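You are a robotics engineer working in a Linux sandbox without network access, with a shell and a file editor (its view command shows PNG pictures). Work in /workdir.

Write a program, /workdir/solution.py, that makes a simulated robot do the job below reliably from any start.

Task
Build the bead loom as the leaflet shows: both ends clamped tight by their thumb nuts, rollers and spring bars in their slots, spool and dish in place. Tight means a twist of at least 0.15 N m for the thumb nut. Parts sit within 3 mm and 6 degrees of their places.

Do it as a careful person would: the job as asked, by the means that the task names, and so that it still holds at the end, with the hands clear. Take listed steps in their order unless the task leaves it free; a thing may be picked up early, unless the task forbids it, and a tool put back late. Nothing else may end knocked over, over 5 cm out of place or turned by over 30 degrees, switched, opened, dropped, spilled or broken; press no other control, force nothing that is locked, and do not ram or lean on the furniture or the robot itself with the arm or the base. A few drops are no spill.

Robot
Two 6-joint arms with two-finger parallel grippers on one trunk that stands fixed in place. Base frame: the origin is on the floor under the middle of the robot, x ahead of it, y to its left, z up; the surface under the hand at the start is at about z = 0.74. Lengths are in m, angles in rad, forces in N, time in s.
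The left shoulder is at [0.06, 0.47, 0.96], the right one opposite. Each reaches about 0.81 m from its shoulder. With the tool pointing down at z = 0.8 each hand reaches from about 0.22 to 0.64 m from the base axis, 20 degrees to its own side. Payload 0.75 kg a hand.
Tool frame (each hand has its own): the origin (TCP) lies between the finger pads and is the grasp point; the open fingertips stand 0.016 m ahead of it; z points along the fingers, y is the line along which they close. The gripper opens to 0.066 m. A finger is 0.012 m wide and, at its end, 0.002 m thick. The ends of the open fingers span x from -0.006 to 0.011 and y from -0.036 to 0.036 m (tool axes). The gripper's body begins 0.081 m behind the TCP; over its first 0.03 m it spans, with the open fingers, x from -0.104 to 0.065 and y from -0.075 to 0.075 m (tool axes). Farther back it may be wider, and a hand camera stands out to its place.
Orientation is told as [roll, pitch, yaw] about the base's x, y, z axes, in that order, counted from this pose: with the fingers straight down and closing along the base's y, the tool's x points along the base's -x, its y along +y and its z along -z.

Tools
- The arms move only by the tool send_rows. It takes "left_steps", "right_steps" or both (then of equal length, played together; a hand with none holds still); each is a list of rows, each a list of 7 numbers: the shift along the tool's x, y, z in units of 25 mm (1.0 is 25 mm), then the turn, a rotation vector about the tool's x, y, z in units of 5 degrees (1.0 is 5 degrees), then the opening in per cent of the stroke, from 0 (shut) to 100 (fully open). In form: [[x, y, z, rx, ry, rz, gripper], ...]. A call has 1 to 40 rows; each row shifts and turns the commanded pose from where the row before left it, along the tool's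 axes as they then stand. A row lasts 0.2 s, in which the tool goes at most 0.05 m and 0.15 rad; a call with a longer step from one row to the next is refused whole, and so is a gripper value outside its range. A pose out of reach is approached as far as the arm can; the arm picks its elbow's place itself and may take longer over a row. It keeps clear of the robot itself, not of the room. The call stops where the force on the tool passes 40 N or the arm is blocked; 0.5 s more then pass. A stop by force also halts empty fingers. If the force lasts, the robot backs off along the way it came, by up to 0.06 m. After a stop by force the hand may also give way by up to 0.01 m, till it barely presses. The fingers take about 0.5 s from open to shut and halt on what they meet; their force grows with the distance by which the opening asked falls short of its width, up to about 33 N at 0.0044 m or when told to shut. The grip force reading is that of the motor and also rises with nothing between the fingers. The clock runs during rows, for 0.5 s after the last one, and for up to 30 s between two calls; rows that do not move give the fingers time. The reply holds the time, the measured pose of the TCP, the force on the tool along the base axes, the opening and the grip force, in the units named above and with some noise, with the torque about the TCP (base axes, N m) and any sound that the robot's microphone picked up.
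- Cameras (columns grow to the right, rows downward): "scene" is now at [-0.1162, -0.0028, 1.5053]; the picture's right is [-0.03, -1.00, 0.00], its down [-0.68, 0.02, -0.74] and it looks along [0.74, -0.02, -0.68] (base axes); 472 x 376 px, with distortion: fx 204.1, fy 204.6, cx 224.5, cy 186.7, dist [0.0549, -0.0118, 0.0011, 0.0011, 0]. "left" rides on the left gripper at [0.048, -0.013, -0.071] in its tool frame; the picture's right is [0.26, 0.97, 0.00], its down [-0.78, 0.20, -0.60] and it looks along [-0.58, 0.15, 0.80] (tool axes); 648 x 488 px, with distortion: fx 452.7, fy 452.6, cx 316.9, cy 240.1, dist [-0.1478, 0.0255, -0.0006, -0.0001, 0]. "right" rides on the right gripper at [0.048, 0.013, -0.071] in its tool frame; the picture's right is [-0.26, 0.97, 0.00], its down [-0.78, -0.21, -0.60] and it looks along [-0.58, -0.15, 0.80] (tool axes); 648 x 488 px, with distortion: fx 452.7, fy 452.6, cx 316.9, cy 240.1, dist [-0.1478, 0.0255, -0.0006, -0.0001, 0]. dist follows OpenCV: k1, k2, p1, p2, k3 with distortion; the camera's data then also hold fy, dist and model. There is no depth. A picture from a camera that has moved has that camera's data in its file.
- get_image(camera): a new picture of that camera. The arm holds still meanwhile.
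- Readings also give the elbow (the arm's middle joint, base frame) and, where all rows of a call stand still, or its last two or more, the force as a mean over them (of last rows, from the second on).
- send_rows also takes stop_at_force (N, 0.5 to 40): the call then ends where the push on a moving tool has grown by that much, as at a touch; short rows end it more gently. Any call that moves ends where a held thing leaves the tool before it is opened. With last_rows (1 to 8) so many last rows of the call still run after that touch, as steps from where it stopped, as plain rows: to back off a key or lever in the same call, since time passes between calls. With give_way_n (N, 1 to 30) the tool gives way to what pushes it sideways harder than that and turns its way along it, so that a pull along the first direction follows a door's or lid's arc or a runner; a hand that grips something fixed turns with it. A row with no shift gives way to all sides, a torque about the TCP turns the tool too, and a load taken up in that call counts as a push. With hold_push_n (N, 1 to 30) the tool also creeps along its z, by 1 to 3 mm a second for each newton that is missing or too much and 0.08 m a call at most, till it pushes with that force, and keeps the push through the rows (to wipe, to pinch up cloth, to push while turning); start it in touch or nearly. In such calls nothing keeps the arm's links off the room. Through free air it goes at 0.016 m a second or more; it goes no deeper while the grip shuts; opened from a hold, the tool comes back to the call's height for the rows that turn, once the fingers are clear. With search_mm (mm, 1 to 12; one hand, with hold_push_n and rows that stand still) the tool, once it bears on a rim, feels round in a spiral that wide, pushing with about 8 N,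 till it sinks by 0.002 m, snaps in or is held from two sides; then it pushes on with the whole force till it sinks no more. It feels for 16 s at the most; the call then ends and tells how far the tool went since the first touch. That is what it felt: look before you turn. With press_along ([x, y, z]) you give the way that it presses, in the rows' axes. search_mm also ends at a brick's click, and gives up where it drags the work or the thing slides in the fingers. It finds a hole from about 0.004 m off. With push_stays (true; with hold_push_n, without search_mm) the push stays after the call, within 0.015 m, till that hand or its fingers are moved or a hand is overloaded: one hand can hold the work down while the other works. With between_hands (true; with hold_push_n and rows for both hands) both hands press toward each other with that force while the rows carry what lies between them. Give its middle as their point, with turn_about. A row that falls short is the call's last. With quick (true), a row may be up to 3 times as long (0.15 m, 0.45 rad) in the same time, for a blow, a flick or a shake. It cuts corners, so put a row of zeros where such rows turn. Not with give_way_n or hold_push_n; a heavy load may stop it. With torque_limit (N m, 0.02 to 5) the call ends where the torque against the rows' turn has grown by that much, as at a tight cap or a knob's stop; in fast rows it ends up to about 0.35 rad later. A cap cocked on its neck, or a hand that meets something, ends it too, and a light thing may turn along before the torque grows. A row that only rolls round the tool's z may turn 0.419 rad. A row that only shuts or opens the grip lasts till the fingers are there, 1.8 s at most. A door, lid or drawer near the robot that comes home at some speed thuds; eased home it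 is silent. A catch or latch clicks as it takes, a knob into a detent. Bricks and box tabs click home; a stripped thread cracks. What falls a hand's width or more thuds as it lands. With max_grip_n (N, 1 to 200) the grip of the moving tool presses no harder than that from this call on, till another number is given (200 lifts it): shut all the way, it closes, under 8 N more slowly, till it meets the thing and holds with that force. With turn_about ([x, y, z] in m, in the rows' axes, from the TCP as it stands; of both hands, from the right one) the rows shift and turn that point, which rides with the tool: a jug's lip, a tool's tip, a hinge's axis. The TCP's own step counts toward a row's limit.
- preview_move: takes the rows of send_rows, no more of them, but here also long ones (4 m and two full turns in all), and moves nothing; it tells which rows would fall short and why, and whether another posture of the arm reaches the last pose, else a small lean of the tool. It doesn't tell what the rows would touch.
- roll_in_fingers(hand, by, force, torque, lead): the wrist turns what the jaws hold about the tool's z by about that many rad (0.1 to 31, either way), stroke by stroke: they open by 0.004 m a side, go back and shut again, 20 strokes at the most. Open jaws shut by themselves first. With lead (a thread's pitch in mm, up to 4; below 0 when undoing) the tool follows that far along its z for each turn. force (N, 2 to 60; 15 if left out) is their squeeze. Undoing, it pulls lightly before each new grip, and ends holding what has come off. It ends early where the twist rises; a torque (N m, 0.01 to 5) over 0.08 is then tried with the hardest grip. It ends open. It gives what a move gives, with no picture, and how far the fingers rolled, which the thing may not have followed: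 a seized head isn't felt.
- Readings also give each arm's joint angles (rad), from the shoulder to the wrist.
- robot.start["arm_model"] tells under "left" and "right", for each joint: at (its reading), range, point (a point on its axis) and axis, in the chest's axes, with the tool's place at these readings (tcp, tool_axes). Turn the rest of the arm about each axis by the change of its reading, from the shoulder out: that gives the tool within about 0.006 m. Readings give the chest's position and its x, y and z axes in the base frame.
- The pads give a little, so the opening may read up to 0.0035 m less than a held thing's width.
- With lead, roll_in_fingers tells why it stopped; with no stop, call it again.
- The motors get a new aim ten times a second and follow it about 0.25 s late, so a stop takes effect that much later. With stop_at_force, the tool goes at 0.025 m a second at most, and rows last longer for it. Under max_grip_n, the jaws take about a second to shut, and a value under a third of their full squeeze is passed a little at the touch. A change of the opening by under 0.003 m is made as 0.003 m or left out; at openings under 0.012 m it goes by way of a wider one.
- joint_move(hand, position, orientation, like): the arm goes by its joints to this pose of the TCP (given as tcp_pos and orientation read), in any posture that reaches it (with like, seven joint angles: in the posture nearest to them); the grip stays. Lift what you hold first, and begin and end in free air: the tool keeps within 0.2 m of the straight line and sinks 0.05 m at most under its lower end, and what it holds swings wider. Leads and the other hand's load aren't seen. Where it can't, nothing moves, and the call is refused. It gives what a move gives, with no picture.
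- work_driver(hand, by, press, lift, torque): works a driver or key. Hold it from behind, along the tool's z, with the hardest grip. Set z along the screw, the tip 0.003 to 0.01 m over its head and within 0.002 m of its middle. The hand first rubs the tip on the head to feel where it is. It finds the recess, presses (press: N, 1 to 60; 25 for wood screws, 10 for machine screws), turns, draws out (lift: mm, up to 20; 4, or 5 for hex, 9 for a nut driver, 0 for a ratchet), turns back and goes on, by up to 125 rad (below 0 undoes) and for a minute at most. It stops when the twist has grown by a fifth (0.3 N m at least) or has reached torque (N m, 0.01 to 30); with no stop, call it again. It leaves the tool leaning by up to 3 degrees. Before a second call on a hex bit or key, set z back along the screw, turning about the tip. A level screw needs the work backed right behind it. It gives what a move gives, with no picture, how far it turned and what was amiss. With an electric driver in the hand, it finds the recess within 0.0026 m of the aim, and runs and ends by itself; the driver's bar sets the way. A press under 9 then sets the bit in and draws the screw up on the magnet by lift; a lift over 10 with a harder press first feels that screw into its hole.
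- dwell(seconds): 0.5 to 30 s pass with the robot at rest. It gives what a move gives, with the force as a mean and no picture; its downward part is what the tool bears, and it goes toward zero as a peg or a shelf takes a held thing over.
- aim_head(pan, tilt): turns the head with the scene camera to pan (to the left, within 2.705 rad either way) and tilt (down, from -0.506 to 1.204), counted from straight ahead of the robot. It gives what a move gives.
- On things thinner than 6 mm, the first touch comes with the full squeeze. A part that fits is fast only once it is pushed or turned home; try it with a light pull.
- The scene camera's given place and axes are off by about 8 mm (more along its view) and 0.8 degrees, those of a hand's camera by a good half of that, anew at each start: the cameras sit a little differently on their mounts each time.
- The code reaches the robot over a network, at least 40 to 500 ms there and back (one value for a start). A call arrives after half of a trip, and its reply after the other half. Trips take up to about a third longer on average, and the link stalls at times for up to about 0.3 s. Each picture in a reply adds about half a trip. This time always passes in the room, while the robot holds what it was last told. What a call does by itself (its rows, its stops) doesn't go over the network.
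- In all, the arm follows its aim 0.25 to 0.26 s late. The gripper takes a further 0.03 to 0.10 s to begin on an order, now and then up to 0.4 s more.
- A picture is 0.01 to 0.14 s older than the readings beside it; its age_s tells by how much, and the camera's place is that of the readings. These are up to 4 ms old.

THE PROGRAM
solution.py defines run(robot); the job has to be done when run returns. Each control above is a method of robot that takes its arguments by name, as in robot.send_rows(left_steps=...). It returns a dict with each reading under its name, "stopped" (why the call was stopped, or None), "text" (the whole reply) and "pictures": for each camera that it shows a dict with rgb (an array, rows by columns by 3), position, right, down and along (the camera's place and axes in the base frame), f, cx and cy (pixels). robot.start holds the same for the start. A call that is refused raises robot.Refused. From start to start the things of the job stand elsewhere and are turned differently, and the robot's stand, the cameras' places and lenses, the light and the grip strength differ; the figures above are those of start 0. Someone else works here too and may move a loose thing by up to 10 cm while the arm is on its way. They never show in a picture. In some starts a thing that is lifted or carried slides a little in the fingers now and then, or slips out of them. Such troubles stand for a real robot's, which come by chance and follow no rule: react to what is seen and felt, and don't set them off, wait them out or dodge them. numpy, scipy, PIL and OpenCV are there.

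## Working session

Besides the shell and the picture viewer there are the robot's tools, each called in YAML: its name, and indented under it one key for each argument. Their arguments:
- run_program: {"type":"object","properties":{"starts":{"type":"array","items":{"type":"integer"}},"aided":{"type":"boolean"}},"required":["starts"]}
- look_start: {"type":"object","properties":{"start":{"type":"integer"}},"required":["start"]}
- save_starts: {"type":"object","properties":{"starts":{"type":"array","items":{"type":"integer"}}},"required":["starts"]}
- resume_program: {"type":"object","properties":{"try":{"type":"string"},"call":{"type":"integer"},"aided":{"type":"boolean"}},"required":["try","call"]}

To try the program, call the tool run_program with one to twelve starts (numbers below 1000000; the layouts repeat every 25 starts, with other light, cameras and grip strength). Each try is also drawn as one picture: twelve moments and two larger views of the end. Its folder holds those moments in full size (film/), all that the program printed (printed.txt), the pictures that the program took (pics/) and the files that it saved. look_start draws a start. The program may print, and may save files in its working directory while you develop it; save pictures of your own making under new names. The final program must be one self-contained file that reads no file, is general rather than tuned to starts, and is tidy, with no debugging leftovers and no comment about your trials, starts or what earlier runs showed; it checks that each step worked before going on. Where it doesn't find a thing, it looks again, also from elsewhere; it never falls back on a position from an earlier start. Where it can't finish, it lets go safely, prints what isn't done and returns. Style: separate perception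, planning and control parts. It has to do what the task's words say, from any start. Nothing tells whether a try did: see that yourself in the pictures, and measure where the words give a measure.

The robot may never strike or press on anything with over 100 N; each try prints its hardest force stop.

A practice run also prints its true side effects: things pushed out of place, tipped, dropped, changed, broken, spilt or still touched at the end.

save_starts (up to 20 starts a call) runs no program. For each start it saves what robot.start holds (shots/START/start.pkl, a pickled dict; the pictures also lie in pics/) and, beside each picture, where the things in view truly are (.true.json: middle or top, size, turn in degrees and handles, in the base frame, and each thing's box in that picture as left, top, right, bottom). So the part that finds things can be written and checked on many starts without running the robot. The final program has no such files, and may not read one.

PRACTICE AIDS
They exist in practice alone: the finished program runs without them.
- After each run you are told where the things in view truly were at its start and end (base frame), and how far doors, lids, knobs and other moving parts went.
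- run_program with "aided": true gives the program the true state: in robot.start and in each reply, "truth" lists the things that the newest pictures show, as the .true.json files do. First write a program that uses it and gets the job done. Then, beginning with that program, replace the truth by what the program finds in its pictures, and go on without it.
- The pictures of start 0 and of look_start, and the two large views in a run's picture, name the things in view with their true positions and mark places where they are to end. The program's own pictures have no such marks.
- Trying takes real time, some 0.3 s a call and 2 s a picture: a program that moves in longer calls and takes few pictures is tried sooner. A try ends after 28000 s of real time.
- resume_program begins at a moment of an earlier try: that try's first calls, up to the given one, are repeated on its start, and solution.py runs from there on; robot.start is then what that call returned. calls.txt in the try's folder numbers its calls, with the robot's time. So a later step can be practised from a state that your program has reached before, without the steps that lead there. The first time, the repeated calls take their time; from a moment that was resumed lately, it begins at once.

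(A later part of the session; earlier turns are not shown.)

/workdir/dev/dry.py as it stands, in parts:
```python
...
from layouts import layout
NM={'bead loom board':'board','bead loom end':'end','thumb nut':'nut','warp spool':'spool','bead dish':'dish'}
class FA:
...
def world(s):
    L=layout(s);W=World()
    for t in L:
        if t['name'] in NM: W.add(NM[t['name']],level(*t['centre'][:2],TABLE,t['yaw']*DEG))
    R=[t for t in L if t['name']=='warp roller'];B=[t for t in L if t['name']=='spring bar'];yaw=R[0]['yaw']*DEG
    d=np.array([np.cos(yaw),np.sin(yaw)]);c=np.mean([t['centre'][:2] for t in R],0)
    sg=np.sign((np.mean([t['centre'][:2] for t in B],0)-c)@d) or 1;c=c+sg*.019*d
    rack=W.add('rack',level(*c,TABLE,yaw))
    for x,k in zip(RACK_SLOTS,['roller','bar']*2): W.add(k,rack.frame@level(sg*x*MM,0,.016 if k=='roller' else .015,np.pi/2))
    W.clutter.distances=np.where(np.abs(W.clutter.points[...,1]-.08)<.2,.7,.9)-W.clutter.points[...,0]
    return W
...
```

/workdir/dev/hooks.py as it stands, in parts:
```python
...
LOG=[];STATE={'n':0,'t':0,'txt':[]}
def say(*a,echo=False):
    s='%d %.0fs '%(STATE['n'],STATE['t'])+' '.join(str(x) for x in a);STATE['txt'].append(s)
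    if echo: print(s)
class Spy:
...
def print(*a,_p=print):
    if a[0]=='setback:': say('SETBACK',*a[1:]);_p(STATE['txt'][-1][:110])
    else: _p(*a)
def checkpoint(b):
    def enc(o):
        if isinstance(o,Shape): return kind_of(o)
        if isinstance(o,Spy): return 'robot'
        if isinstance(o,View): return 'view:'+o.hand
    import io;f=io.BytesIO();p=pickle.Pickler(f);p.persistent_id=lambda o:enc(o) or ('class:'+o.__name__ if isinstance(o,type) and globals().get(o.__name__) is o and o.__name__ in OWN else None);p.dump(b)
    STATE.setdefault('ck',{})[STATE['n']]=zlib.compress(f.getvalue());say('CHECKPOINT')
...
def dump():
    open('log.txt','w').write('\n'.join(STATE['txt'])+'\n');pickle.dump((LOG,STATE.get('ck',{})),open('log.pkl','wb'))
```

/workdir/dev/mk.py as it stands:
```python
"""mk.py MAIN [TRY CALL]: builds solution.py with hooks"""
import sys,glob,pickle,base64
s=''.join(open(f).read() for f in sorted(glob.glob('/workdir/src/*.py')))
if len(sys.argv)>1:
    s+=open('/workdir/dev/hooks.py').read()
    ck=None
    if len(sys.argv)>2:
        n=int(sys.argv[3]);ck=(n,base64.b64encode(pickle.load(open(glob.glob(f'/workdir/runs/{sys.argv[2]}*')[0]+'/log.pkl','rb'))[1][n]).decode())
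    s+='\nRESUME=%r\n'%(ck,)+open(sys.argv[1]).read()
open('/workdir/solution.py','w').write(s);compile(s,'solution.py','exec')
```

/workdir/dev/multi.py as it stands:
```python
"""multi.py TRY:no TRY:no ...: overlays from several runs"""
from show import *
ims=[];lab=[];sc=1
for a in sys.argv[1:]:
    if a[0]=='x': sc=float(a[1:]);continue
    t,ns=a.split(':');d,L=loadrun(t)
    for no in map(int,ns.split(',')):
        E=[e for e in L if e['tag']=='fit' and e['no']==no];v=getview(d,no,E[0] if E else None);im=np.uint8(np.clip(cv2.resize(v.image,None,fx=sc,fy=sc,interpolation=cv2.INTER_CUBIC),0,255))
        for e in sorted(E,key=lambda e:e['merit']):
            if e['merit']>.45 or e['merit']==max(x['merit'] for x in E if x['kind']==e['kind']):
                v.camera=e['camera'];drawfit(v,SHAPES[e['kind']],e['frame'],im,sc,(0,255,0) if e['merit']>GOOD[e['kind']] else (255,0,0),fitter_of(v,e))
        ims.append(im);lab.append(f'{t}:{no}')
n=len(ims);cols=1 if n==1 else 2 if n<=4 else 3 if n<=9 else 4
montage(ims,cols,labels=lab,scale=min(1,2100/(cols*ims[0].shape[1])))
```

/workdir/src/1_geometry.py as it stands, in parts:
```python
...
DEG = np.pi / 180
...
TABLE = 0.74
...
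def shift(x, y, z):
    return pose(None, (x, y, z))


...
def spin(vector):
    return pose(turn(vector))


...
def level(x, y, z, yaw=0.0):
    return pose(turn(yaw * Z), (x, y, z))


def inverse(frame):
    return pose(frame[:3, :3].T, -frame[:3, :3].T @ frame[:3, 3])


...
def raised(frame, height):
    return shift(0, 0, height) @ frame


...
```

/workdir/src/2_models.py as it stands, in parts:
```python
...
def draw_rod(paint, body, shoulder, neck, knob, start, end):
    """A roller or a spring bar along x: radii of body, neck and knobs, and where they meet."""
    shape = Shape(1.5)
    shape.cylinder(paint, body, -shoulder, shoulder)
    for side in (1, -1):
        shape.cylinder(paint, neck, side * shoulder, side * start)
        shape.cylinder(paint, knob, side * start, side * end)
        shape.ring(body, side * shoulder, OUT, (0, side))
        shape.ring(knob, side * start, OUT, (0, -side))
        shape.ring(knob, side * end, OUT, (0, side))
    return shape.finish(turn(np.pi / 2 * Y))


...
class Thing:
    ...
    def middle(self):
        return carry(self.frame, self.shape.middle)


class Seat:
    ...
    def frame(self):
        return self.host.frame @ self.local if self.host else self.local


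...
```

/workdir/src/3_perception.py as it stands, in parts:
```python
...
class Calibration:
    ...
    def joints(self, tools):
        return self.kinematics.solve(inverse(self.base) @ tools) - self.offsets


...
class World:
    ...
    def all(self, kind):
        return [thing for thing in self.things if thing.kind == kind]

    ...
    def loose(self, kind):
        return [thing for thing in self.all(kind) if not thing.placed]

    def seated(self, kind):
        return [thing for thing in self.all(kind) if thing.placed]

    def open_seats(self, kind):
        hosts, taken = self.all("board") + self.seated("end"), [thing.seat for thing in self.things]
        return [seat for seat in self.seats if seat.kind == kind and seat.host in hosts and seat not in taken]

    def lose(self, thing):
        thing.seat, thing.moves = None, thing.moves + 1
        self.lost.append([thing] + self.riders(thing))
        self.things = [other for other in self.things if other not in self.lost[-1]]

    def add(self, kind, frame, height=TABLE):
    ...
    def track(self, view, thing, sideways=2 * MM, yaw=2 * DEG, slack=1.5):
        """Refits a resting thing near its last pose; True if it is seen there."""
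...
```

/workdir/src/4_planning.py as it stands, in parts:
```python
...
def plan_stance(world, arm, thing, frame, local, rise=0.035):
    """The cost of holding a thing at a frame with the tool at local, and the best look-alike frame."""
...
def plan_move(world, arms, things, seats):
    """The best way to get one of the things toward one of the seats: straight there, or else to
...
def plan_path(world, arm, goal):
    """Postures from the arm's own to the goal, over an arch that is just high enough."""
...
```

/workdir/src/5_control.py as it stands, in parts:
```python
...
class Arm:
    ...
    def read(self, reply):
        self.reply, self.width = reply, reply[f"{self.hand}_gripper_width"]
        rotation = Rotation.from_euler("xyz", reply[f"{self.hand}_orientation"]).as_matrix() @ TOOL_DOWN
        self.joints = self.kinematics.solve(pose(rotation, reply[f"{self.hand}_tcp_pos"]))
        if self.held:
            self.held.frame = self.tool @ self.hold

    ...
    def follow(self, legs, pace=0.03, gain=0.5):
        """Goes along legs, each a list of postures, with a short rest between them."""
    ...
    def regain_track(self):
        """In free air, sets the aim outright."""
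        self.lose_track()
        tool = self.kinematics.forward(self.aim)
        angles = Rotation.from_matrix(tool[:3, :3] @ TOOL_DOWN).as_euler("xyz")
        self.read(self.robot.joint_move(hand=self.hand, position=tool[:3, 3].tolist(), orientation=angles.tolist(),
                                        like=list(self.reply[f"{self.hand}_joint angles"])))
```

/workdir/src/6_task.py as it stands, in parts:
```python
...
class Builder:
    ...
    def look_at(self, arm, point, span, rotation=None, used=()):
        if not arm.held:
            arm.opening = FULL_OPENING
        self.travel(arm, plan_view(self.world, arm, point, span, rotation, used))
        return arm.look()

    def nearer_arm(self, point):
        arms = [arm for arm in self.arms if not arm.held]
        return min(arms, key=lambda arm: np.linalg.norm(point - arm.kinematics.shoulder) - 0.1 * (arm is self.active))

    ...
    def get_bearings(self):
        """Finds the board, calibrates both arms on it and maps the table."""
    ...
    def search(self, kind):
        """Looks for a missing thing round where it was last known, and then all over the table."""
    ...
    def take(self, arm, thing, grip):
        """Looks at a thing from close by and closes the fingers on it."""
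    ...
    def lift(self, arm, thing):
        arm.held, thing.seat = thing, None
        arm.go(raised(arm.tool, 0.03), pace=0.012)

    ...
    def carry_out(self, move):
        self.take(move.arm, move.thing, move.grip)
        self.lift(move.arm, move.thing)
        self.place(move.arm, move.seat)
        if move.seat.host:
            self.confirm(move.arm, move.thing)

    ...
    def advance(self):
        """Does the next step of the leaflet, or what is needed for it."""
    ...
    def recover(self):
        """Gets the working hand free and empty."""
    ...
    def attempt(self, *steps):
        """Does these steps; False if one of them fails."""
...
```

```bash
cd /workdir && for t in 017_start2 019_start10 024_start12 024_start6 029_start18 029_start22 030_start23; do echo "== $t"; grep -B5 -A1 "SETBACK.*left the tool" runs/$t/log.txt | grep -v "send_rows" | cut -c1-150; done
```

```text
== 017_start2
== 019_start10
335 735s   fit 335 nut held m0.57 e0.57 p0.84 s1.00 [-2.92  0.97  2.97  0.25 -0.56  0.05]
336 737s   go l [480.98 106.29 786.74] err [ 0.7   1.33 -3.75  0.44  0.18  0.01] F [12.3, -12.0, -2.7] w38.1
337 738s   go l [480.98 106.1  788.67] err [ 0.7   1.13 -1.82  0.26  0.04  0.12] F [11.8, -10.7, -3.7] w38.1
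338 739s   go l [480.69 105.9  788.98] err [ 0.41  0.93 -1.51  0.19  0.12  0.  ] F [11.5, -10.5, -4.4] w38.1
339 743s SETBACK the left arm was stopped: stopped in row 11 (left hand): the held thing left the tool; the commanded pose is now the measured one
339 743s RECOVER
== 024_start12
61 132s   grip 0.0 -> 57.1 33.2 [334.63 249.07 758.05]
61 132s LIFT left end[366.1 265.8 740.1]
62 134s   go l [332.58 250.56 784.89] err [-2.05  1.49 -3.16  0.34  0.31  0.1 ] F [5.2, -3.7, -5.6] w57.1
62 134s BRING left end[414.4  78.  760. ]
63 136s SETBACK the left arm was stopped: stopped in row 4 (left hand): the held thing left the tool; the commanded pose is now the measured one
63 136s RECOVER
== 024_start6
424 875s   go l [469.6   87.57 786.77] err [-1.16  0.4  -5.29  0.01  0.02 -0.26] F [-9.0, 8.8, 3.9] w38.1
425 876s   go l [469.49  87.56 786.77] err [-1.28  0.39 -5.29  0.1   0.09 -0.27] F [-9.4, 9.1, 2.1] w38.0
426 877s   grip 37.7 -> 38.0 0.1 [469.49  87.56 786.77]
427 877s   fit 427 nut held m0.72 e0.72 p0.91 s1.00 [-0.04  0.81 -3.89 -0.86  0.74  0.  ]
428 883s SETBACK the left arm was stopped: stopped in row 20 (left hand): the held thing left the tool; the commanded pose is now the measured one
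428 883s RECOVER
== 029_start18
417 966s   go l [487.89 103.48 795.  ] err [ 3.4  -1.83  3.19 -0.35 -0.41  0.04] F [0.0, -0.4, 1.9] w38.0
418 966s   go l [487.19 104.17 792.6 ] err [ 2.71 -1.14  0.79 -0.36 -0.41  0.14] F [4.0, -2.9, 1.3] w38.0
419 968s   go l [484.04 106.71 789.34] err [-0.45  1.41 -2.48  0.5   0.48  0.13] F [-10.3, 8.4, 1.6] w38.0
420 975s   ratchet (3, 1, 0.0327) twist 0.26 w24.8 29.2 [485.32 106.2  790.16]
421 984s SETBACK the left arm was stopped: stopped in row 37 (left hand): the held thing left the tool; the commanded pose is now the measured one
421 984s RECOVER
== 029_start22
404 1005s   ratchet (1, 15, 0.0327) twist 0.17 w24.9 20.0 [492.54 103.37 789.55]
405 1006s   grip 37.7 -> 37.9 0.1 [491.27 101.17 790.07]
406 1006s   fit 406 loom01  m0.67 e0.71 p0.90 s0.19 [-2.46  3.44  0.34  0.11 -0.06 -1.76]
406 1006s   fit 406 nut held m0.76 e0.76 p0.92 s1.00 [-0.25  0.73 -3.39 -0.52  1.05  0.  ]
407 1013s SETBACK the left arm was stopped: stopped in row 23 (left hand): the held thing left the tool; the commanded pose is now the measured one
407 1013s RECOVER
== 030_start23
257 606s   ratchet (1, 15, 0.0327) twist 0.2 w24.8 23.5 [495.03  88.69 792.1 ]
258 608s   grip 37.7 -> 37.7 0.1 [492.94  86.48 792.2 ]
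259 608s   fit 259 loom01  m0.79 e0.79 p0.82 s0.22 [-0.55  1.06  0.07  0.1  -0.21  0.26]
259 608s   fit 259 nut held m0.81 e0.81 p0.90 s1.00 [ 0.22  0.16 -2.87 -0.58  1.04 -0.  ]
260 614s SETBACK the left arm was stopped: stopped in row 21 (left hand): the held thing left the tool; the commanded pose is now the measured one
260 614s RECOVER
```

```bash
cd /workdir && cat > dev/m16.py <<'E'
# drops parts on purpose and photographs them (aided)
NAMES={'end':'bead loom end','nut':'thumb nut','roller':'warp roller','bar':'spring bar','spool':'warp spool','dish':'bead dish'}
def truth(robot):
    r=robot.get_image(camera='scene');t=r['truth'];return t['things'] if isinstance(t,dict) else t
def let_fall(b,arm,goal,rng):
    legs=plan_path(b.world,arm,goal);real=arm.send
    def send(rows,**k):
        n=len(rows);k0=int(rng.integers(1,min(n,7)+1)) if rng.random()<.45 else int(rng.integers(1,n+1))
        rows=[list(r) for r in rows[:k0+2]];arm.opening=min(.066,arm.width+.004)
        for r in rows[k0-1:]: r[6]=100*arm.opening/.066
        for i in range(0,len(rows),40): arm.read(b.robot.send_rows(**{arm.hand+'_steps':rows[i:i+40]}))
        say('DROP row',k0,'of',n,arm.held.frame[:3,3]*1e3)
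    arm.send=send;arm.follow(legs);del arm.send
    th=arm.held;b.world.lose(th);arm.held=None;arm.regain_track();b.recover();return th
def shoot(b,th,before):
    now=truth(b.robot);c=[t for t in now if t['name']==NAMES[th.kind]]
    others=[np.array(t['centre']) for t in before if t['name']==NAMES[th.kind]]
    others=[o for o in others if np.linalg.norm(o-th.start)>.02]
    c=[t for t in c if all(np.linalg.norm(np.array(t['centre'])-o)>.004 for o in others)]
    rec=dict(tag='drop',kind=th.kind,last=th.frame.copy(),views=[],truth=None,n=STATE['n']);checkpoint(b);LOG.append(rec)
    def look(point,span,used):
        arm=b.nearer_arm(point);v=b.look_at(arm,point,span,used=used);used.append(arm.joints)
        rec['views'].append(dict(no=v.no,hand=v.hand,camera=v.camera,tool=v.tool,joints=v.joints,width=v.width,tint=v.tint))
    used=[]
    for span in(.32,.24): look(np.r_[th.middle[:2],TABLE],span+.3*th.shape.radius,used)
    if not c:
        c=[t for t in truth(b.robot) if t['name']==NAMES[th.kind]];c=[t for t in c if all(np.linalg.norm(np.array(t['centre'])-o)>.004 for o in others)]
    if not c: say('unseen',th.kind,echo=True);return
    t=rec['truth']=min(c,key=lambda t:np.linalg.norm(np.array(t['centre'])-th.middle));p=np.array(t['centre']);used=[]
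    say(th.kind,'fell from',(th.middle*1e3).round(),'to',p*1e3,'tilt',t['tilt'],echo=True)
    for span in(.17,.2,.15): look(p+rng.normal(0,.005,3),span+.7*th.shape.radius,used)
    return t
rng=np.random.default_rng()
def run(robot):
    robot=Spy(robot);b=Builder(robot);w=b.world
    try:
        b.get_bearings();dropend=True
        for kind in['end','end','nut','nut','roller','bar','roller','bar','spool','dish']:
          try:
            things=[t for t in w.loose(kind) if not getattr(t,'done',0)]
            if not things: continue
            m=plan_move(w,b.arms,things,w.open_seats(kind))
            if not m.arm: continue
            if kind=='end' and not w.seated('end'):
                b.carry_out(m)
                if not m.seat.host: b.advance()
                continue
            before=truth(robot);m.thing.start=m.thing.middle
            b.take(m.arm,m.thing,m.grip);b.lift(m.arm,m.thing)
            fr=plan_stance(w,m.arm,m.thing,m.seat.frame,inverse(m.arm.hold))[1]
            th=let_fall(b,m.arm,m.arm.calibration.joints(raised(fr,m.seat.entry+.035)@inverse(m.arm.hold)),rng)
            t=shoot(b,th,before)
            if t:
                fr=level(*t['centre'],t['yaw']*DEG)@shift(*-th.shape.middle);th=w.add(kind,fr,fr[2,3]);th.done=1
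                if kind=='end' and t['tilt']<2 and abs(fr[2,3]-TABLE)<.002:
                    th.height=TABLE;v=b.look_at(m.arm,th.middle,.25)
                    if not w.track(v,th,.005,.1): th.frame=th.frame@spin(np.pi*Z);w.track(v,th,.005,.1)
                    for _ in range(2):
                        if w.loose('end'): b.carry_out(plan_move(w,b.arms,[th],w.open_seats('end')))
          except Exception as e:
            say('oops',kind,repr(e)[:80],echo=True);b.attempt(b.recover)
    except Exception: say(traceback.format_exc()[-500:],echo=True)
    dump()
E
python dev/mk.py dev/m16.py
```

```text
(no output)
```

run_program:
  starts: [0,1,2,3,5,6,7,9]
  aided: true

```text
start 0: the program ran to its end; ended at 490 s after 322 calls; force stops 0; side effects: none; picture: runs/031_start0/film.png
truly, at the start (base frame, m): bead loom board middle [0.461, 0.059, 0.763], turned 20.0 degrees; bead loom end middle [0.42, 0.29, 0.771], turned -43.0 degrees; warp roller middle [0.576, 0.346, 0.756], turned -71.0 degrees; spring bar middle [0.588, 0.31, 0.755], turned -71.0 degrees; bead loom end middle [0.45, -0.17, 0.771], turned -40.0 degrees; warp roller middle [0.601, 0.274, 0.756], turned -71.0 degrees; spring bar middle [0.613, 0.239, 0.755], turned -71.0 degrees; bead dish middle [0.614, -0.265, 0.751], turned 75.0 degrees; warp spool middle [0.705, -0.302, 0.757], turned 59.0 degrees; thumb nut middle [0.624, -0.117, 0.747], turned -116.0 degrees; thumb nut middle [0.586, -0.199, 0.747], turned -154.0 degrees
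truly, at the end (base frame, m): bead loom board middle [0.461, 0.059, 0.763], turned 20.0 degrees; bead loom end middle [0.365, 0.025, 0.792], turned -161.0 degrees; spring bar middle [0.533, 0.173, 0.746], turned 78.0 degrees; bead loom end middle [0.45, -0.17, 0.771], turned -40.0 degrees; warp roller middle [0.564, 0.201, 0.749], turned 81.0 degrees; spring bar middle [0.609, 0.243, 0.755], turned -67.0 degrees; bead dish middle [0.61, -0.266, 0.751], turned 75.0 degrees; warp spool middle [0.706, -0.305, 0.757], turned 56.0 degrees; thumb nut middle [0.618, -0.116, 0.747], turned -118.0 degrees; thumb nut middle [0.572, -0.192, 0.747], turned -157.0 degrees; yarn cone middle [0.85, -0.48, 0.811], turned -90.0 degrees; roller rest middle [0.588, 0.296, 0.752], turned -69.0 degrees; yarn cone middle [0.865, -0.605, 0.811], turned -90.0 degrees; bead loom leaflet middle [0.77, 0.118, 0.873], turned -89.0 degrees
62 121s oops end Setback("the board isn't where it was")
122 208s nut fell from [525. -98. 805.] to [ 572. -192.  747.] tilt 0
148 247s nut fell from [575. -16. 786.] to [ 618. -116.  747.] tilt 0
175 289s roller fell from [318.  19. 871.] to [154. 107. 748.] tilt 89
179 296s oops roller Setback('no posture for the next move')
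207 332s bar fell from [469. 126. 827.] to [534. 173. 746.] tilt 90
234 367s roller fell from [499. 168. 879.] to [564. 201. 749.] tilt 90
261 405s bar fell from [564. 187. 803.] to [609. 243. 755.] tilt 90
290 445s spool fell from [ 662. -185.  789.] to [ 706. -305.  757.] tilt 0
316 481s dish fell from [ 589. -191.  857.] to [ 610. -266.  751.] tilt 0

start 1: the program ran to its end; ended at 392 s after 240 calls; force stops 0; side effects: none; picture: runs/031_start1/film.png
truly, at the start (base frame, m): bead loom board middle [0.468, -0.02, 0.763], turned 171.0 degrees; bead loom end middle [0.436, 0.263, 0.771], turned 175.0 degrees; warp roller middle [0.586, 0.295, 0.756], turned -103.0 degrees; spring bar middle [0.577, 0.258, 0.755], turned -103.0 degrees; bead loom end middle [0.35, -0.258, 0.771], turned 52.0 degrees; warp roller middle [0.569, 0.221, 0.756], turned -103.0 degrees; spring bar middle [0.561, 0.184, 0.755], turned -103.0 degrees; bead dish middle [0.52, -0.342, 0.751], turned 7.0 degrees; warp spool middle [0.62, -0.156, 0.757], turned 44.0 degrees; thumb nut middle [0.519, -0.145, 0.747], turned 143.0 degrees; thumb nut middle [0.542, -0.211, 0.747], turned -132.0 degrees; roller rest middle [0.573, 0.239, 0.752], turned -103.0 degrees
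truly, at the end (base frame, m): bead loom board middle [0.468, -0.02, 0.763], turned 171.0 degrees; bead loom end middle [0.436, 0.263, 0.771], turned 175.0 degrees; warp roller middle [0.586, 0.295, 0.756], turned -104.0 degrees; spring bar middle [0.578, 0.259, 0.755], turned -103.0 degrees; bead loom end middle [0.368, -0.005, 0.792], turned 172.0 degrees; warp roller middle [0.559, 0.223, 0.769], turned -104.0 degrees; spring bar middle [0.561, 0.185, 0.755], turned -103.0 degrees; bead dish middle [0.534, -0.276, 0.751], turned 19.0 degrees; warp spool middle [0.603, -0.177, 0.754], turned -34.0 degrees; thumb nut middle [0.457, -0.039, 0.767], turned 22.0 degrees; thumb nut middle [0.493, -0.151, 0.747], turned -124.0 degrees; bead loom leaflet middle [0.786, -0.062, 0.873], turned -85.0 degrees; roller rest middle [0.573, 0.24, 0.752], turned -103.0 degrees; yarn cone middle [0.85, -0.48, 0.811], turned -90.0 degrees
98 180s nut fell from [405. -12. 853.] to [457. -39. 767.] tilt 180
125 221s nut fell from [ 486. -109.  800.] to [ 493. -151.  747.] tilt 180
152 261s roller fell from [504. 147. 864.] to [559. 223. 769.] tilt 92
179 301s roller fell from [573. 281. 859.] to [586. 295. 756.] tilt 90
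206 341s spool fell from [ 578. -131.  816.] to [ 603. -177.  754.] tilt 90
234 382s dish fell from [ 532. -192.  857.] to [ 534. -276.  751.] tilt 0

start 2: the program ran to its end; ended at 413 s after 216 calls; force stops 0; side effects: none; picture: runs/031_start2/film.png
truly, at the start (base frame, m): bead loom board middle [0.452, 0.047, 0.763], turned -22.0 degrees; bead loom end middle [0.375, 0.254, 0.771], turned -34.0 degrees; warp roller middle [0.603, 0.355, 0.756], turned -93.0 degrees; spring bar middle [0.601, 0.317, 0.755], turned -93.0 degrees; bead loom end middle [0.419, -0.149, 0.771], turned 3.0 degrees; warp roller middle [0.599, 0.279, 0.756], turned -93.0 degrees; spring bar middle [0.597, 0.241, 0.755], turned -93.0 degrees; bead dish middle [0.652, -0.363, 0.751], turned -71.0 degrees; warp spool middle [0.631, -0.155, 0.757], turned -97.0 degrees; thumb nut middle [0.551, -0.117, 0.747], turned -84.0 degrees; thumb nut middle [0.584, -0.278, 0.747], turned -128.0 degrees; roller rest middle [0.6, 0.297, 0.752], turned -93.0 degrees; bead loom leaflet middle [0.776, 0.082, 0.873], turned -92.0 degrees
truly, at the end (base frame, m): bead loom board middle [0.452, 0.047, 0.763], turned -22.0 degrees; bead loom end middle [0.46, 0.212, 0.771], turned -30.0 degrees; warp roller middle [0.603, 0.355, 0.756], turned -93.0 degrees; spring bar middle [0.601, 0.317, 0.755], turned -93.0 degrees; bead loom end middle [0.419, -0.149, 0.771], turned 3.0 degrees; warp roller middle [0.599, 0.279, 0.756], turned -93.0 degrees; spring bar middle [0.597, 0.241, 0.755], turned -93.0 degrees; bead dish middle [0.54, -0.086, 0.759], turned -44.0 degrees; warp spool middle [0.563, -0.034, 0.777], turned -79.0 degrees; thumb nut middle [0.523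, -0.066, 0.747], turned 53.0 degrees; thumb nut middle [0.564, -0.179, 0.747], turned -118.0 degrees; bead loom leaflet middle [0.776, 0.082, 0.873], turned -92.0 degrees; roller rest middle [0.6, 0.297, 0.752], turned -93.0 degrees
63 139s oops end Setback("the board isn't where it was")
90 192s oops end Setback("the board isn't where it was")
127 258s nut fell from [482. -23. 829.] to [523. -66. 747.] tilt 180
155 306s nut fell from [ 530. -102.  798.] to [ 564. -179.  747.] tilt 0
183 353s spool fell from [505.  34. 852.] to [563. -34. 777.] tilt 0
210 400s dish fell from [480. -19. 850.] to [540. -86. 759.] tilt 21

start 3: the program ran to its end; ended at 316 s after 193 calls; force stops 0; side effects: none; picture: runs/031_start3/film.png
truly, at the start (base frame, m): bead loom board middle [0.467, 0.02, 0.763], turned 28.0 degrees; bead loom end middle [0.406, 0.262, 0.771], turned 76.0 degrees; warp roller middle [0.623, 0.341, 0.756], turned -99.0 degrees; spring bar middle [0.618, 0.304, 0.755], turned -99.0 degrees; bead loom end middle [0.364, -0.212, 0.771], turned -53.0 degrees; warp roller middle [0.612, 0.266, 0.756], turned -99.0 degrees; spring bar middle [0.606, 0.229, 0.755], turned -99.0 degrees; bead dish middle [0.737, -0.216, 0.751], turned 179.0 degrees; warp spool middle [0.685, -0.156, 0.757], turned 172.0 degrees; thumb nut middle [0.473, -0.201, 0.747], turned 145.0 degrees; thumb nut middle [0.54, -0.196, 0.747], turned -143.0 degrees; loom peg middle [0.469, -0.788, 0.776], turned -90.0 degrees; loom peg middle [0.469, -0.832, 0.776], turned -90.0 degrees; loom peg middle [0.513, -0.788, 0.776], turned -90.0 degrees; loom peg middle [0.513, -0.832, 0.776], turned -90.0 degrees; loom peg middle [0.557, -0.788, 0.776], turned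 -90.0 degrees
truly, at the end (base frame, m): bead loom board middle [0.467, 0.02, 0.763], turned 28.0 degrees; bead loom end middle [0.406, 0.262, 0.771], turned 76.0 degrees; warp roller middle [0.599, 0.263, 0.772], turned 75.0 degrees; spring bar middle [0.616, 0.304, 0.755], turned -98.0 degrees; bead loom end middle [0.377, -0.028, 0.792], turned -152.0 degrees; warp roller middle [0.611, 0.267, 0.756], turned -98.0 degrees; spring bar middle [0.605, 0.229, 0.755], turned -98.0 degrees; bead dish middle [0.737, -0.216, 0.751], turned 179.0 degrees; warp spool middle [0.551, -0.136, 0.754], turned -174.0 degrees; thumb nut middle [0.453, -0.147, 0.747], turned 138.0 degrees; thumb nut middle [0.484, -0.172, 0.747], turned 50.0 degrees; yarn cone middle [0.85, -0.48, 0.811], turned -90.0 degrees; bead loom leaflet middle [0.814, 0.114, 0.873], turned -92.0 degrees; roller rest middle [0.613, 0.285, 0.752], turned -98.0 degrees; yarn cone middle [0.865, -0.605, 0.811], turned -90.0 degrees
99 178s nut fell from [463. -67. 805.] to [ 484. -172.  747.] tilt 180
126 211s nut fell from [428. -66. 881.] to [ 453. -147.  747.] tilt 0
153 250s roller fell from [566. 203. 820.] to [599. 263. 772.] tilt 92
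180 295s spool fell from [472.  29. 904.] to [ 551. -136.  754.] tilt 90
189 311s oops dish Setback('no room to grip the dish')

start 5: the program ran to its end; ended at 467 s after 297 calls; force stops 0; side effects: none; picture: runs/031_start5/film.png
truly, at the start (base frame, m): bead loom board middle [0.509, 0.035, 0.763], turned 165.0 degrees; bead loom end middle [0.378, 0.308, 0.771], turned 148.0 degrees; warp roller middle [0.567, 0.356, 0.756], turned -113.0 degrees; spring bar middle [0.552, 0.321, 0.755], turned -113.0 degrees; bead loom end middle [0.371, -0.299, 0.771], turned -22.0 degrees; warp roller middle [0.537, 0.287, 0.756], turned -113.0 degrees; spring bar middle [0.522, 0.252, 0.755], turned -113.0 degrees; bead dish middle [0.577, -0.253, 0.751], turned 6.0 degrees; warp spool middle [0.55, -0.123, 0.757], turned 15.0 degrees; thumb nut middle [0.494, -0.24, 0.747], turned -105.0 degrees; thumb nut middle [0.435, -0.163, 0.747], turned 163.0 degrees; roller rest middle [0.544, 0.303, 0.752], turned -113.0 degrees
truly, at the end (base frame, m): bead loom board middle [0.51, 0.033, 0.763], turned 165.0 degrees; bead loom end middle [0.411, 0.06, 0.792], turned 164.0 degrees; warp roller middle [0.522, 0.261, 0.772], turned -137.0 degrees; spring bar middle [0.546, 0.316, 0.77], turned -116.0 degrees; bead loom end middle [0.371, -0.299, 0.771], turned -22.0 degrees; spring bar middle [0.48, 0.112, 0.746], turned -106.0 degrees; bead dish middle [0.572, -0.185, 0.751], turned -10.0 degrees; warp spool middle [0.527, -0.067, 0.757], turned 18.0 degrees; thumb nut middle [0.512, -0.268, 0.747], turned 135.0 degrees; thumb nut middle [0.434, -0.154, 0.747], turned 162.0 degrees; bead loom leaflet middle [0.81, 0.053, 0.873], turned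 -91.0 degrees; roller rest middle [0.544, 0.305, 0.752], turned -114.0 degrees; yarn cone middle [0.85, -0.48, 0.811], turned -90.0 degrees
101 188s nut fell from [ 460. -146.  806.] to [ 434. -154.  747.] tilt 0
129 230s nut fell from [ 522. -194.  834.] to [ 512. -268.  747.] tilt 180
158 271s roller fell from [372.  72. 840.] to [141. 358. 748.] tilt 88
158 271s oops roller Setback('no posture for the next move')
183 302s bar fell from [491. 177. 849.] to [480. 112. 746.] tilt 90
209 336s roller fell from [482. 193. 878.] to [522. 261. 772.] tilt 92
235 371s bar fell from [525. 240. 842.] to [546. 316. 770.] tilt 89
263 412s spool fell from [501.  -3. 838.] to [527. -67. 757.] tilt 0
291 456s dish fell from [ 567. -128.  845.] to [ 572. -185.  751.] tilt 0

start 6: the program ran to its end; ended at 565 s after 361 calls; force stops 0; side effects: none; picture: runs/031_start6/film.png
truly, at the start (base frame, m): bead loom board middle [0.454, 0.058, 0.763], turned -22.0 degrees; bead loom end middle [0.472, 0.302, 0.771], turned -61.0 degrees; warp roller middle [0.637, 0.374, 0.756], turned -104.0 degrees; spring bar middle [0.628, 0.337, 0.755], turned -104.0 degrees; bead loom end middle [0.355, -0.239, 0.771], turned 12.0 degrees; warp roller middle [0.619, 0.3, 0.756], turned -104.0 degrees; spring bar middle [0.61, 0.263, 0.755], turned -104.0 degrees; bead dish middle [0.577, -0.319, 0.751], turned 16.0 degrees; warp spool middle [0.579, -0.111, 0.757], turned 101.0 degrees; thumb nut middle [0.495, -0.179, 0.747], turned 77.0 degrees; thumb nut middle [0.551, -0.202, 0.747], turned -124.0 degrees
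truly, at the end (base frame, m): bead loom board middle [0.454, 0.058, 0.763], turned -22.0 degrees; bead loom end middle [0.359, 0.096, 0.792], turned 158.0 degrees; warp roller middle [0.636, 0.374, 0.756], turned -105.0 degrees; spring bar middle [0.373, 0.099, 0.776], turned 165.0 degrees; bead loom end middle [0.548, 0.02, 0.792], turned -22.0 degrees; warp roller middle [0.32, 0.112, 0.79], turned -22.0 degrees; spring bar middle [0.57, 0.216, 0.746], turned 59.0 degrees; bead dish middle [0.559, -0.311, 0.751], turned 24.0 degrees; warp spool middle [0.407, 0.025, 0.777], turned 147.0 degrees; thumb nut middle [0.495, -0.179, 0.747], turned 77.0 degrees; thumb nut middle [0.452, 0.065, 0.767], turned 17.0 degrees; yarn cone middle [0.85, -0.48, 0.811], turned -90.0 degrees; bead loom leaflet middle [0.805, -0.021, 0.873], turned -86.0 degrees; roller rest middle [0.62, 0.319, 0.752], turned -105.0 degrees; yarn cone middle [0.865, -0.605, 0.811], turned -90.0 degrees
104 180s end fell from [ 343. -196.  803.] to [ 338. -204.  771.] tilt 0
182 303s nut fell from [395.  60. 892.] to [452.  65. 767.] tilt 180
210 348s nut fell from [ 491. -109.  783.] to [ 495. -179.  747.] tilt 0
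239 388s roller fell from [313. 114. 839.] to [320. 112. 790.] tilt 90
267 427s bar fell from [347.  94. 864.] to [373.  99. 776.] tilt 90
296 464s bar fell from [523. 174. 813.] to [570. 216. 746.] tilt 90
326 516s spool fell from [465.  87. 865.] to [407.  25. 777.] tilt 180
355 557s dish fell from [ 556. -209.  851.] to [ 559. -311.  751.] tilt 0

start 7: the program ran to its end; ended at 480 s after 284 calls; force stops 0; side effects: none; picture: runs/031_start7/film.png
truly, at the start (base frame, m): bead loom board middle [0.444, 0.067, 0.763], turned -21.0 degrees; bead loom end middle [0.452, 0.323, 0.771], turned -60.0 degrees; warp roller middle [0.61, 0.343, 0.756], turned -90.0 degrees; spring bar middle [0.61, 0.305, 0.755], turned -90.0 degrees; bead loom end middle [0.405, -0.13, 0.771], turned -52.0 degrees; warp roller middle [0.61, 0.267, 0.756], turned -90.0 degrees; spring bar middle [0.61, 0.229, 0.755], turned -90.0 degrees; bead dish middle [0.606, -0.294, 0.751], turned -108.0 degrees; warp spool middle [0.567, -0.179, 0.757], turned 56.0 degrees; thumb nut middle [0.498, -0.163, 0.747], turned 46.0 degrees; thumb nut middle [0.478, -0.315, 0.747], turned 145.0 degrees; roller rest middle [0.61, 0.285, 0.752], turned -90.0 degrees
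truly, at the end (base frame, m): bead loom board middle [0.444, 0.067, 0.763], turned -21.0 degrees; bead loom end middle [0.349, 0.104, 0.792], turned 158.0 degrees; warp roller middle [0.598, 0.343, 0.769], turned -91.0 degrees; spring bar middle [0.515, 0.188, 0.746], turned -137.0 degrees; bead loom end middle [0.55, 0.026, 0.804], turned -20.0 degrees; warp roller middle [0.478, 0.164, 0.749], turned 52.0 degrees; spring bar middle [0.361, 0.106, 0.776], turned 165.0 degrees; bead dish middle [0.608, -0.295, 0.751], turned -108.0 degrees; warp spool middle [0.566, -0.258, 0.757], turned -33.0 degrees; thumb nut middle [0.46, -0.148, 0.747], turned 102.0 degrees; thumb nut middle [0.478, -0.315, 0.747], turned 145.0 degrees; yarn cone middle [0.85, -0.48, 0.811], turned -90.0 degrees; bead loom leaflet middle [0.777, 0.002, 0.873], turned -85.0 degrees; roller rest middle [0.608, 0.286, 0.752], turned -90.0 degrees; yarn cone middle [0.865, -0.605, 0.811], turned -90.0 degrees
95 180s end fell from [538.  28. 849.] to [550.  26. 804.] tilt 13
111 213s oops nut Setback('the right arm was stopped: stopped in row 4 (right hand): the held thin
118 223s oops nut Setback("the nut isn't where it was")
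143 259s roller fell from [400. 135. 890.] to [478. 164. 749.] tilt 90
173 305s bar fell from [526. 200. 820.] to [515. 188. 746.] tilt 90
199 344s roller fell from [552. 269. 871.] to [598. 342. 769.] tilt 92
225 383s bar fell from [339. 105. 862.] to [361. 106. 776.] tilt 90
252 428s spool fell from [529. -69. 865.] to [ 566. -258.  757.] tilt 180
278 469s dish fell from [ 588. -268.  845.] to [ 608. -295.  751.] tilt 0

start 9: the program ran to its end; ended at 452 s after 325 calls; force stops 0; side effects: none; picture: runs/031_start9/film.png
truly, at the start (base frame, m): bead loom board middle [0.418, 0.055, 0.763], turned 156.0 degrees; bead loom end middle [0.383, 0.25, 0.771], turned 160.0 degrees; warp roller middle [0.616, 0.383, 0.756], turned -92.0 degrees; spring bar middle [0.615, 0.345, 0.755], turned -92.0 degrees; bead loom end middle [0.394, -0.168, 0.771], turned 72.0 degrees; warp roller middle [0.614, 0.307, 0.756], turned -92.0 degrees; spring bar middle [0.612, 0.269, 0.755], turned -92.0 degrees; bead dish middle [0.605, -0.172, 0.751], turned -154.0 degrees; warp spool middle [0.564, -0.336, 0.757], turned -101.0 degrees; thumb nut middle [0.484, -0.103, 0.747], turned -101.0 degrees; thumb nut middle [0.506, -0.312, 0.747], turned 149.0 degrees
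truly, at the end (base frame, m): bead loom board middle [0.419, 0.055, 0.763], turned 156.0 degrees; bead loom end middle [0.326, 0.098, 0.792], turned 156.0 degrees; warp roller middle [0.613, 0.386, 0.756], turned -92.0 degrees; spring bar middle [0.603, 0.331, 0.77], turned -97.0 degrees; bead loom end middle [0.511, 0.014, 0.792], turned -24.0 degrees; warp roller middle [0.287, 0.115, 0.79], turned -24.0 degrees; spring bar middle [0.608, 0.272, 0.755], turned -90.0 degrees; bead dish middle [0.604, -0.172, 0.751], turned -154.0 degrees; warp spool middle [0.666, -0.345, 0.754], turned -93.0 degrees; thumb nut middle [0.432, -0.085, 0.747], turned -110.0 degrees; thumb nut middle [0.504, -0.258, 0.747], turned 146.0 degrees; bead loom leaflet middle [0.786, 0.014, 0.873], turned -96.0 degrees; roller rest middle [0.611, 0.328, 0.752], turned -92.0 degrees; yarn cone middle [0.85, -0.48, 0.811], turned -90.0 degrees
99 157s end fell from [323. -48. 811.] to [318. -51. 771.] tilt 0
153 227s nut fell from [430.  -4. 868.] to [432. -85. 747.] tilt 180
179 264s nut fell from [ 494. -157.  783.] to [ 504. -258.  747.] tilt 0
208 303s roller fell from [286. 117. 841.] to [287. 115. 790.] tilt 90
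234 335s bar fell from [565. 256. 802.] to [605. 330. 770.] tilt 89
260 367s bar fell from [595. 249. 816.] to [608. 272. 755.] tilt 90
293 407s spool fell from [ 610. -246.  876.] to [ 666. -345.  754.] tilt 90
319 441s dish fell from [ 595. -162.  836.] to [ 604. -172.  751.] tilt 0
```

```bash
cd /workdir; grep -B9 "oops end" runs/031_start0/log.txt | cut -c1-170; grep -B9 "oops end" runs/031_start2/log.txt | cut -c1-170; grep -B8 "SETBACK" runs/030_start23/log.txt | tail -12 | cut -c1-170
```

```text
58 113s   go l [386.7  317.75 757.9 ] err [-0.34  0.86 -0.52  0.14  0.18  0.16] F [0.8, -1.0, 4.3] w66.0
59 114s   grip 0.0 -> 57.1 33.4 [387.06 317.86 757.39]
59 114s LIFT left end[409.2 297.2 739.4]
60 115s   go l [387.73 317.68 786.73] err [ 0.68 -0.19 -0.65 -0.08 -0.1   0.16] F [-0.2, -0.1, -6.6] w57.1
60 115s BRING left end[357.3  31.2 760. ]
61 121s   go l [411.25 117.04 840.01] err [ 0.65  0.24 -0.15  0.07  0.24 -0.28] F [-6.7, 7.7, 0.4] w57.1
62 121s   fit 62 end held m0.75 e0.75 p0.76 s0.62 [-0.52 -0.34 -0.37  0.04 -0.49  0.42]
62 121s   fit 62 board  m0.57 e0.74 p0.56 s0.19 [ 0.45  0.5  -0.23 -0.18 -0.02 -0.  ]
62 121s   fit 62 board  m0.57 e0.74 p0.56 s0.19 [ 0.45  0.48 -0.26 -0.19 -0.02 -0.  ]
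62 121s oops end Setback("the board isn't where it was")
59 128s   go l [350.47 267.05 758.14] err [-1.12 -0.49 -1.07  0.07  0.23  0.06] F [-1.0, -0.5, 3.7] w65.9
60 130s   grip 0.0 -> 56.9 32.2 [350.98 267.16 757.64]
60 130s LIFT left end[375.9 250.7 740.2]
61 131s   go l [348.31 272.16 784.49] err [-2.68  5.   -3.15  0.6   0.95 -0.37] F [1.6, -0.7, -6.9] w56.9
61 131s BRING left end[357.7  82.2 760. ]
62 139s   go l [386.36 169.94 838.87] err [ 1.09 -0.83 -0.76 -0.37 -0.25  0.07] F [-2.1, 2.3, 1.5] w56.9
63 139s   fit 63 end held m0.77 e0.77 p0.92 s0.69 [-0.86  0.29 -0.24  0.04 -0.6  -0.51]
63 139s   fit 63 board  m0.58 e0.89 p0.47 s0.16 [-0.41 -0.81  0.28 -0.02 -0.06 -0.14]
63 139s   fit 63 board  m0.57 e0.88 p0.47 s0.16 [-0.33 -0.71  0.43 -0.03 -0.13 -0.08]
63 139s oops end Setback("the board isn't where it was")
--
86 181s   go l [433.4  224.8  758.37] err [-1.36  0.24 -0.95  0.19  0.15 -0.35] F [-5.3, 3.3, 2.6] w65.9
87 183s   grip 0.0 -> 56.9 32.7 [434.19 224.63 758.55]
87 183s LIFT left end[460.3 209.6 740.3]
88 184s   go l [433.07 224.84 787.54] err [-1.12  0.21 -1.01  0.1   0.35  0.04] F [0.7, -0.8, -7.2] w56.9
88 184s BRING left end[357.2  82.1 759.5]
89 192s   go l [385.02 168.03 840.06] err [-0.04 -2.57  0.17 -0.2  -0.13  0.16] F [5.5, -5.0, -4.7] w56.9
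90 192s   fit 90 end held m0.78 e0.78 p0.95 s0.70 [-0.73  0.3  -0.19  0.12 -0.34 -0.56]
90 192s   fit 90 board  m0.59 e0.87 p0.48 s0.18 [-0.23 -0.51 -0.19  0.08  0.03 -0.12]
90 192s   fit 90 board  m0.58 e0.87 p0.47 s0.18 [-0.3  -0.57 -0.32  0.1   0.1  -0.17]
90 192s oops end Setback("the board isn't where it was")
260 614s send_rows {'max_grip_n': 28, 'turn_about': [0.0032, 0.0, 0.0]} stopped: stopped in row 21 (left hand): the held thing left the tool; the commanded pose is now th
260 614s SETBACK the left arm was stopped: stopped in row 21 (left hand): the held thing left the tool; the commanded pose is now the measured one
--
508 1248s   go r [338.5  -10.85 799.54] err [-1.75 -1.2   0.31 -0.56  0.27 -0.97] F [-5.5, -15.6, 3.1] w58.7
509 1249s   go r [338.95 -10.54 799.09] err [-1.31 -0.89 -0.14 -0.19  0.47 -0.81] F [-3.7, -3.7, 5.1] w58.7
509 1249s RELEASE right end[344.5  -4.3 760. ]
511 1251s   grip 66.0 -> 66.0 0.2 [338.66 -10.44 799.2 ]
512 1254s   go r [338.55 -10.76 868.3 ] err [-0.68 -0.61 -0.4  -0.11 -0.08  0.  ] F [0.8, 1.8, -4.9] w66.0
513 1255s   go r [366.7  -18.43 953.39] err [ 0.64 -0.21 -0.8  -0.1  -0.21 -0.33] F [8.6, 11.3, 0.8] w66.0
514 1255s   fit 514 loom01  m0.14 e0.15 p0.57 s0.67 [ 2.49  0.95  0.14 -0.14 -0.11  2.72]
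514 1255s   fit 514 loom01  m0.43 e0.43 p0.82 s0.64 [  3.55 -15.88   2.06   1.48  -1.62  -7.63]
514 1255s SETBACK the board isn't where it was
```

```bash
cd /workdir/dev && python multi.py 031_start0:62 031_start2:63,90 030_start23:514
```

```text
(no output)
```

View /tmp/m.png

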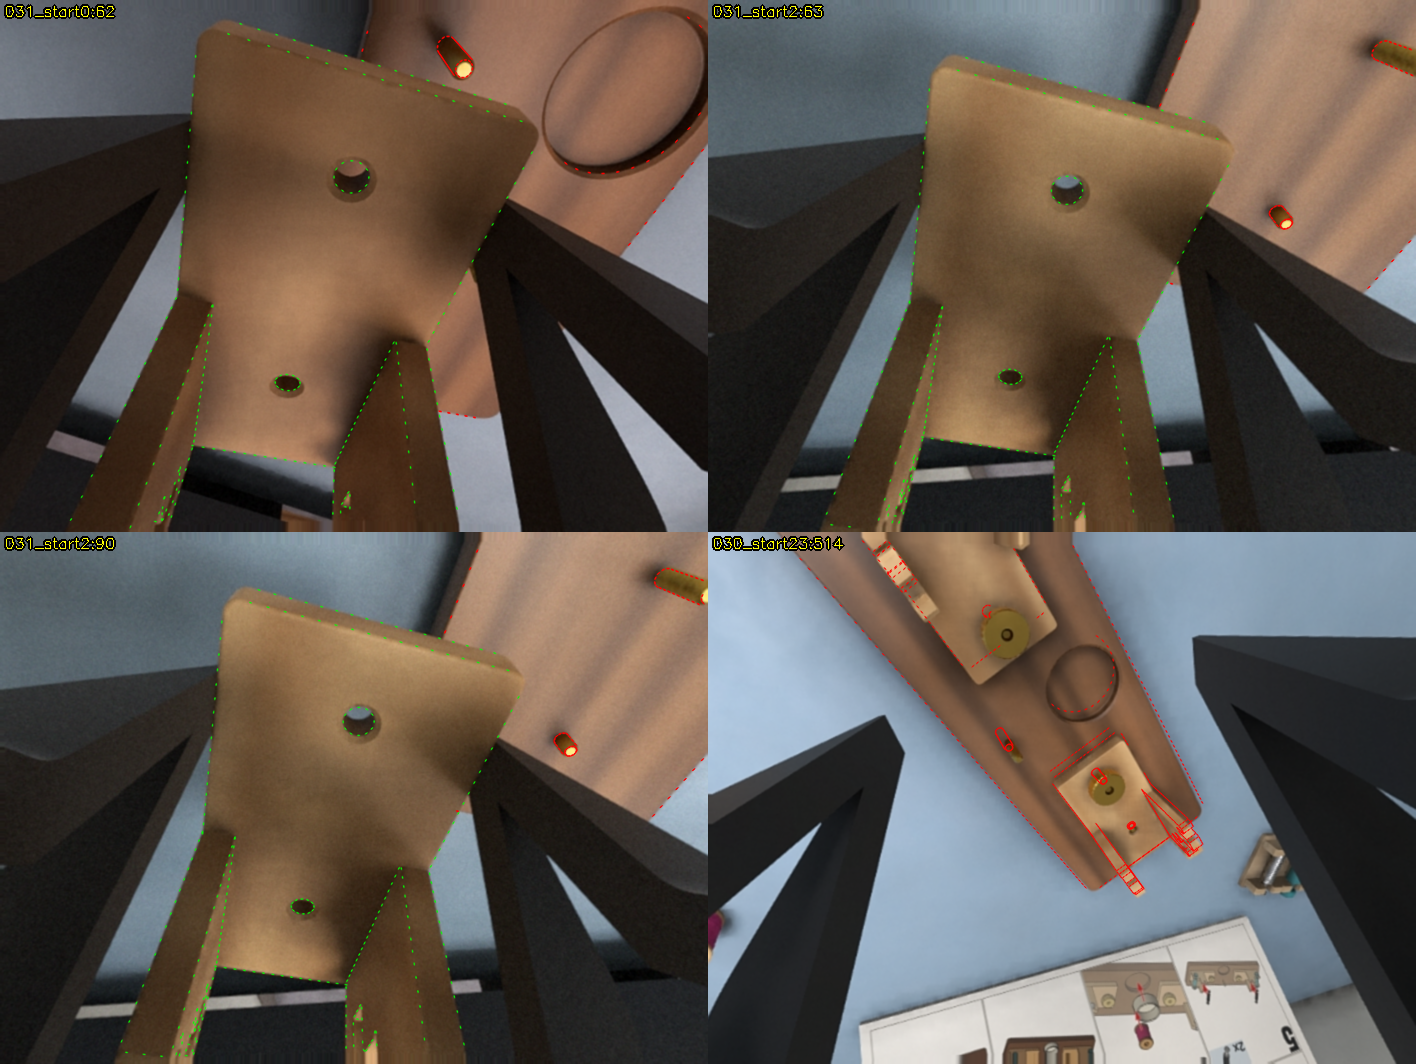

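```bash
cd /workdir && grep -h "fit [0-9]* board " runs/029*/log.txt runs/030*/log.txt runs/031*/log.txt | python -c "
import sys,re
R=[]
for l in sys.stdin:
    m=re.search(r'm([\d.]+) e([\d.]+) p([\d.]+) s([\d.]+) \[(.*)\]',l)
    if not m: continue
    v=list(map(float,m.groups()[:4]));o=list(map(float,m.group(5).split()))
    R.append(v+[max(abs(o[0]),abs(o[1])),abs(o[5])])
R.sort()
for r in R:
    if .3<r[0]<.7: print(r)
"
```

```text
[0.33, 0.34, 0.85, 0.41, 53.49, 4.45]
[0.33, 0.34, 0.85, 0.41, 53.49, 4.45]
[0.34, 0.43, 0.71, 0.21, 2.1, 0.01]
[0.34, 0.43, 0.71, 0.21, 2.1, 0.01]
[0.35, 0.39, 0.83, 0.34, 0.9, 0.38]
[0.35, 0.39, 0.83, 0.34, 0.9, 0.38]
[0.36, 0.52, 0.6, 0.13, 25.09, 0.91]
[0.36, 0.52, 0.6, 0.13, 25.09, 0.91]
[0.38, 0.47, 0.78, 0.21, 0.5, 0.0]
[0.38, 0.47, 0.78, 0.21, 0.5, 0.0]
[0.47, 0.55, 0.88, 0.26, 81.45, 0.67]
[0.47, 0.55, 0.88, 0.26, 81.45, 0.67]
[0.47, 0.64, 0.72, 0.15, 32.65, 0.85]
[0.47, 0.64, 0.72, 0.15, 32.65, 0.85]
[0.48, 0.51, 0.72, 0.37, 0.1, 0.05]
[0.48, 0.51, 0.72, 0.37, 0.1, 0.05]
[0.48, 0.56, 0.81, 0.26, 0.11, 0.04]
[0.48, 0.56, 0.81, 0.26, 0.11, 0.04]
[0.5, 0.7, 0.88, 0.13, 0.38, 0.44]
[0.5, 0.7, 0.88, 0.13, 0.38, 0.44]
[0.52, 0.53, 0.89, 0.46, 79.68, 178.83]
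[0.52, 0.53, 0.89, 0.46, 79.68, 178.83]
[0.55, 0.61, 0.82, 0.31, 98.12, 0.66]
[0.55, 0.61, 0.82, 0.31, 98.12, 0.66]
[0.55, 0.81, 0.89, 0.1, 34.34, 0.94]
[0.55, 0.81, 0.89, 0.1, 34.34, 0.94]
[0.56, 0.7, 0.87, 0.2, 1.15, 0.2]
[0.57, 0.74, 0.56, 0.19, 0.48, 0.0]
[0.57, 0.74, 0.56, 0.19, 0.5, 0.0]
[0.57, 0.88, 0.47, 0.16, 0.71, 0.08]
[0.57, 1.0, 0.92, 0.05, 0.6, 0.1]
[0.57, 1.0, 0.92, 0.05, 0.6, 0.1]
[0.58, 0.62, 0.84, 0.38, 0.38, 0.2]
[0.58, 0.62, 0.84, 0.38, 0.38, 0.2]
[0.58, 0.87, 0.47, 0.18, 0.57, 0.17]
[0.58, 0.89, 0.47, 0.16, 0.81, 0.14]
[0.59, 0.87, 0.48, 0.18, 0.51, 0.12]
[0.59, 0.97, 0.96, 0.07, 0.91, 0.11]
[0.59, 0.98, 0.96, 0.07, 0.91, 0.1]
[0.6, 0.74, 0.79, 0.22, 0.84, 0.02]
[0.6, 0.84, 0.82, 0.13, 56.72, 0.99]
[0.6, 0.84, 0.82, 0.13, 56.72, 0.99]
[0.62, 0.76, 0.59, 0.23, 0.35, 0.04]
[0.63, 0.76, 0.6, 0.23, 1.17, 0.16]
[0.63, 0.79, 0.59, 0.19, 0.64, 0.08]
[0.63, 0.89, 0.39, 0.82, 5.08, 0.49]
[0.66, 0.81, 0.99, 0.19, 0.93, 0.11]
[0.68, 0.95, 0.4, 0.91, 1.11, 0.12]
[0.69, 0.69, 0.9, 0.78, 0.47, 0.15]
[0.69, 0.69, 0.94, 0.64, 0.17, 0.01]
```

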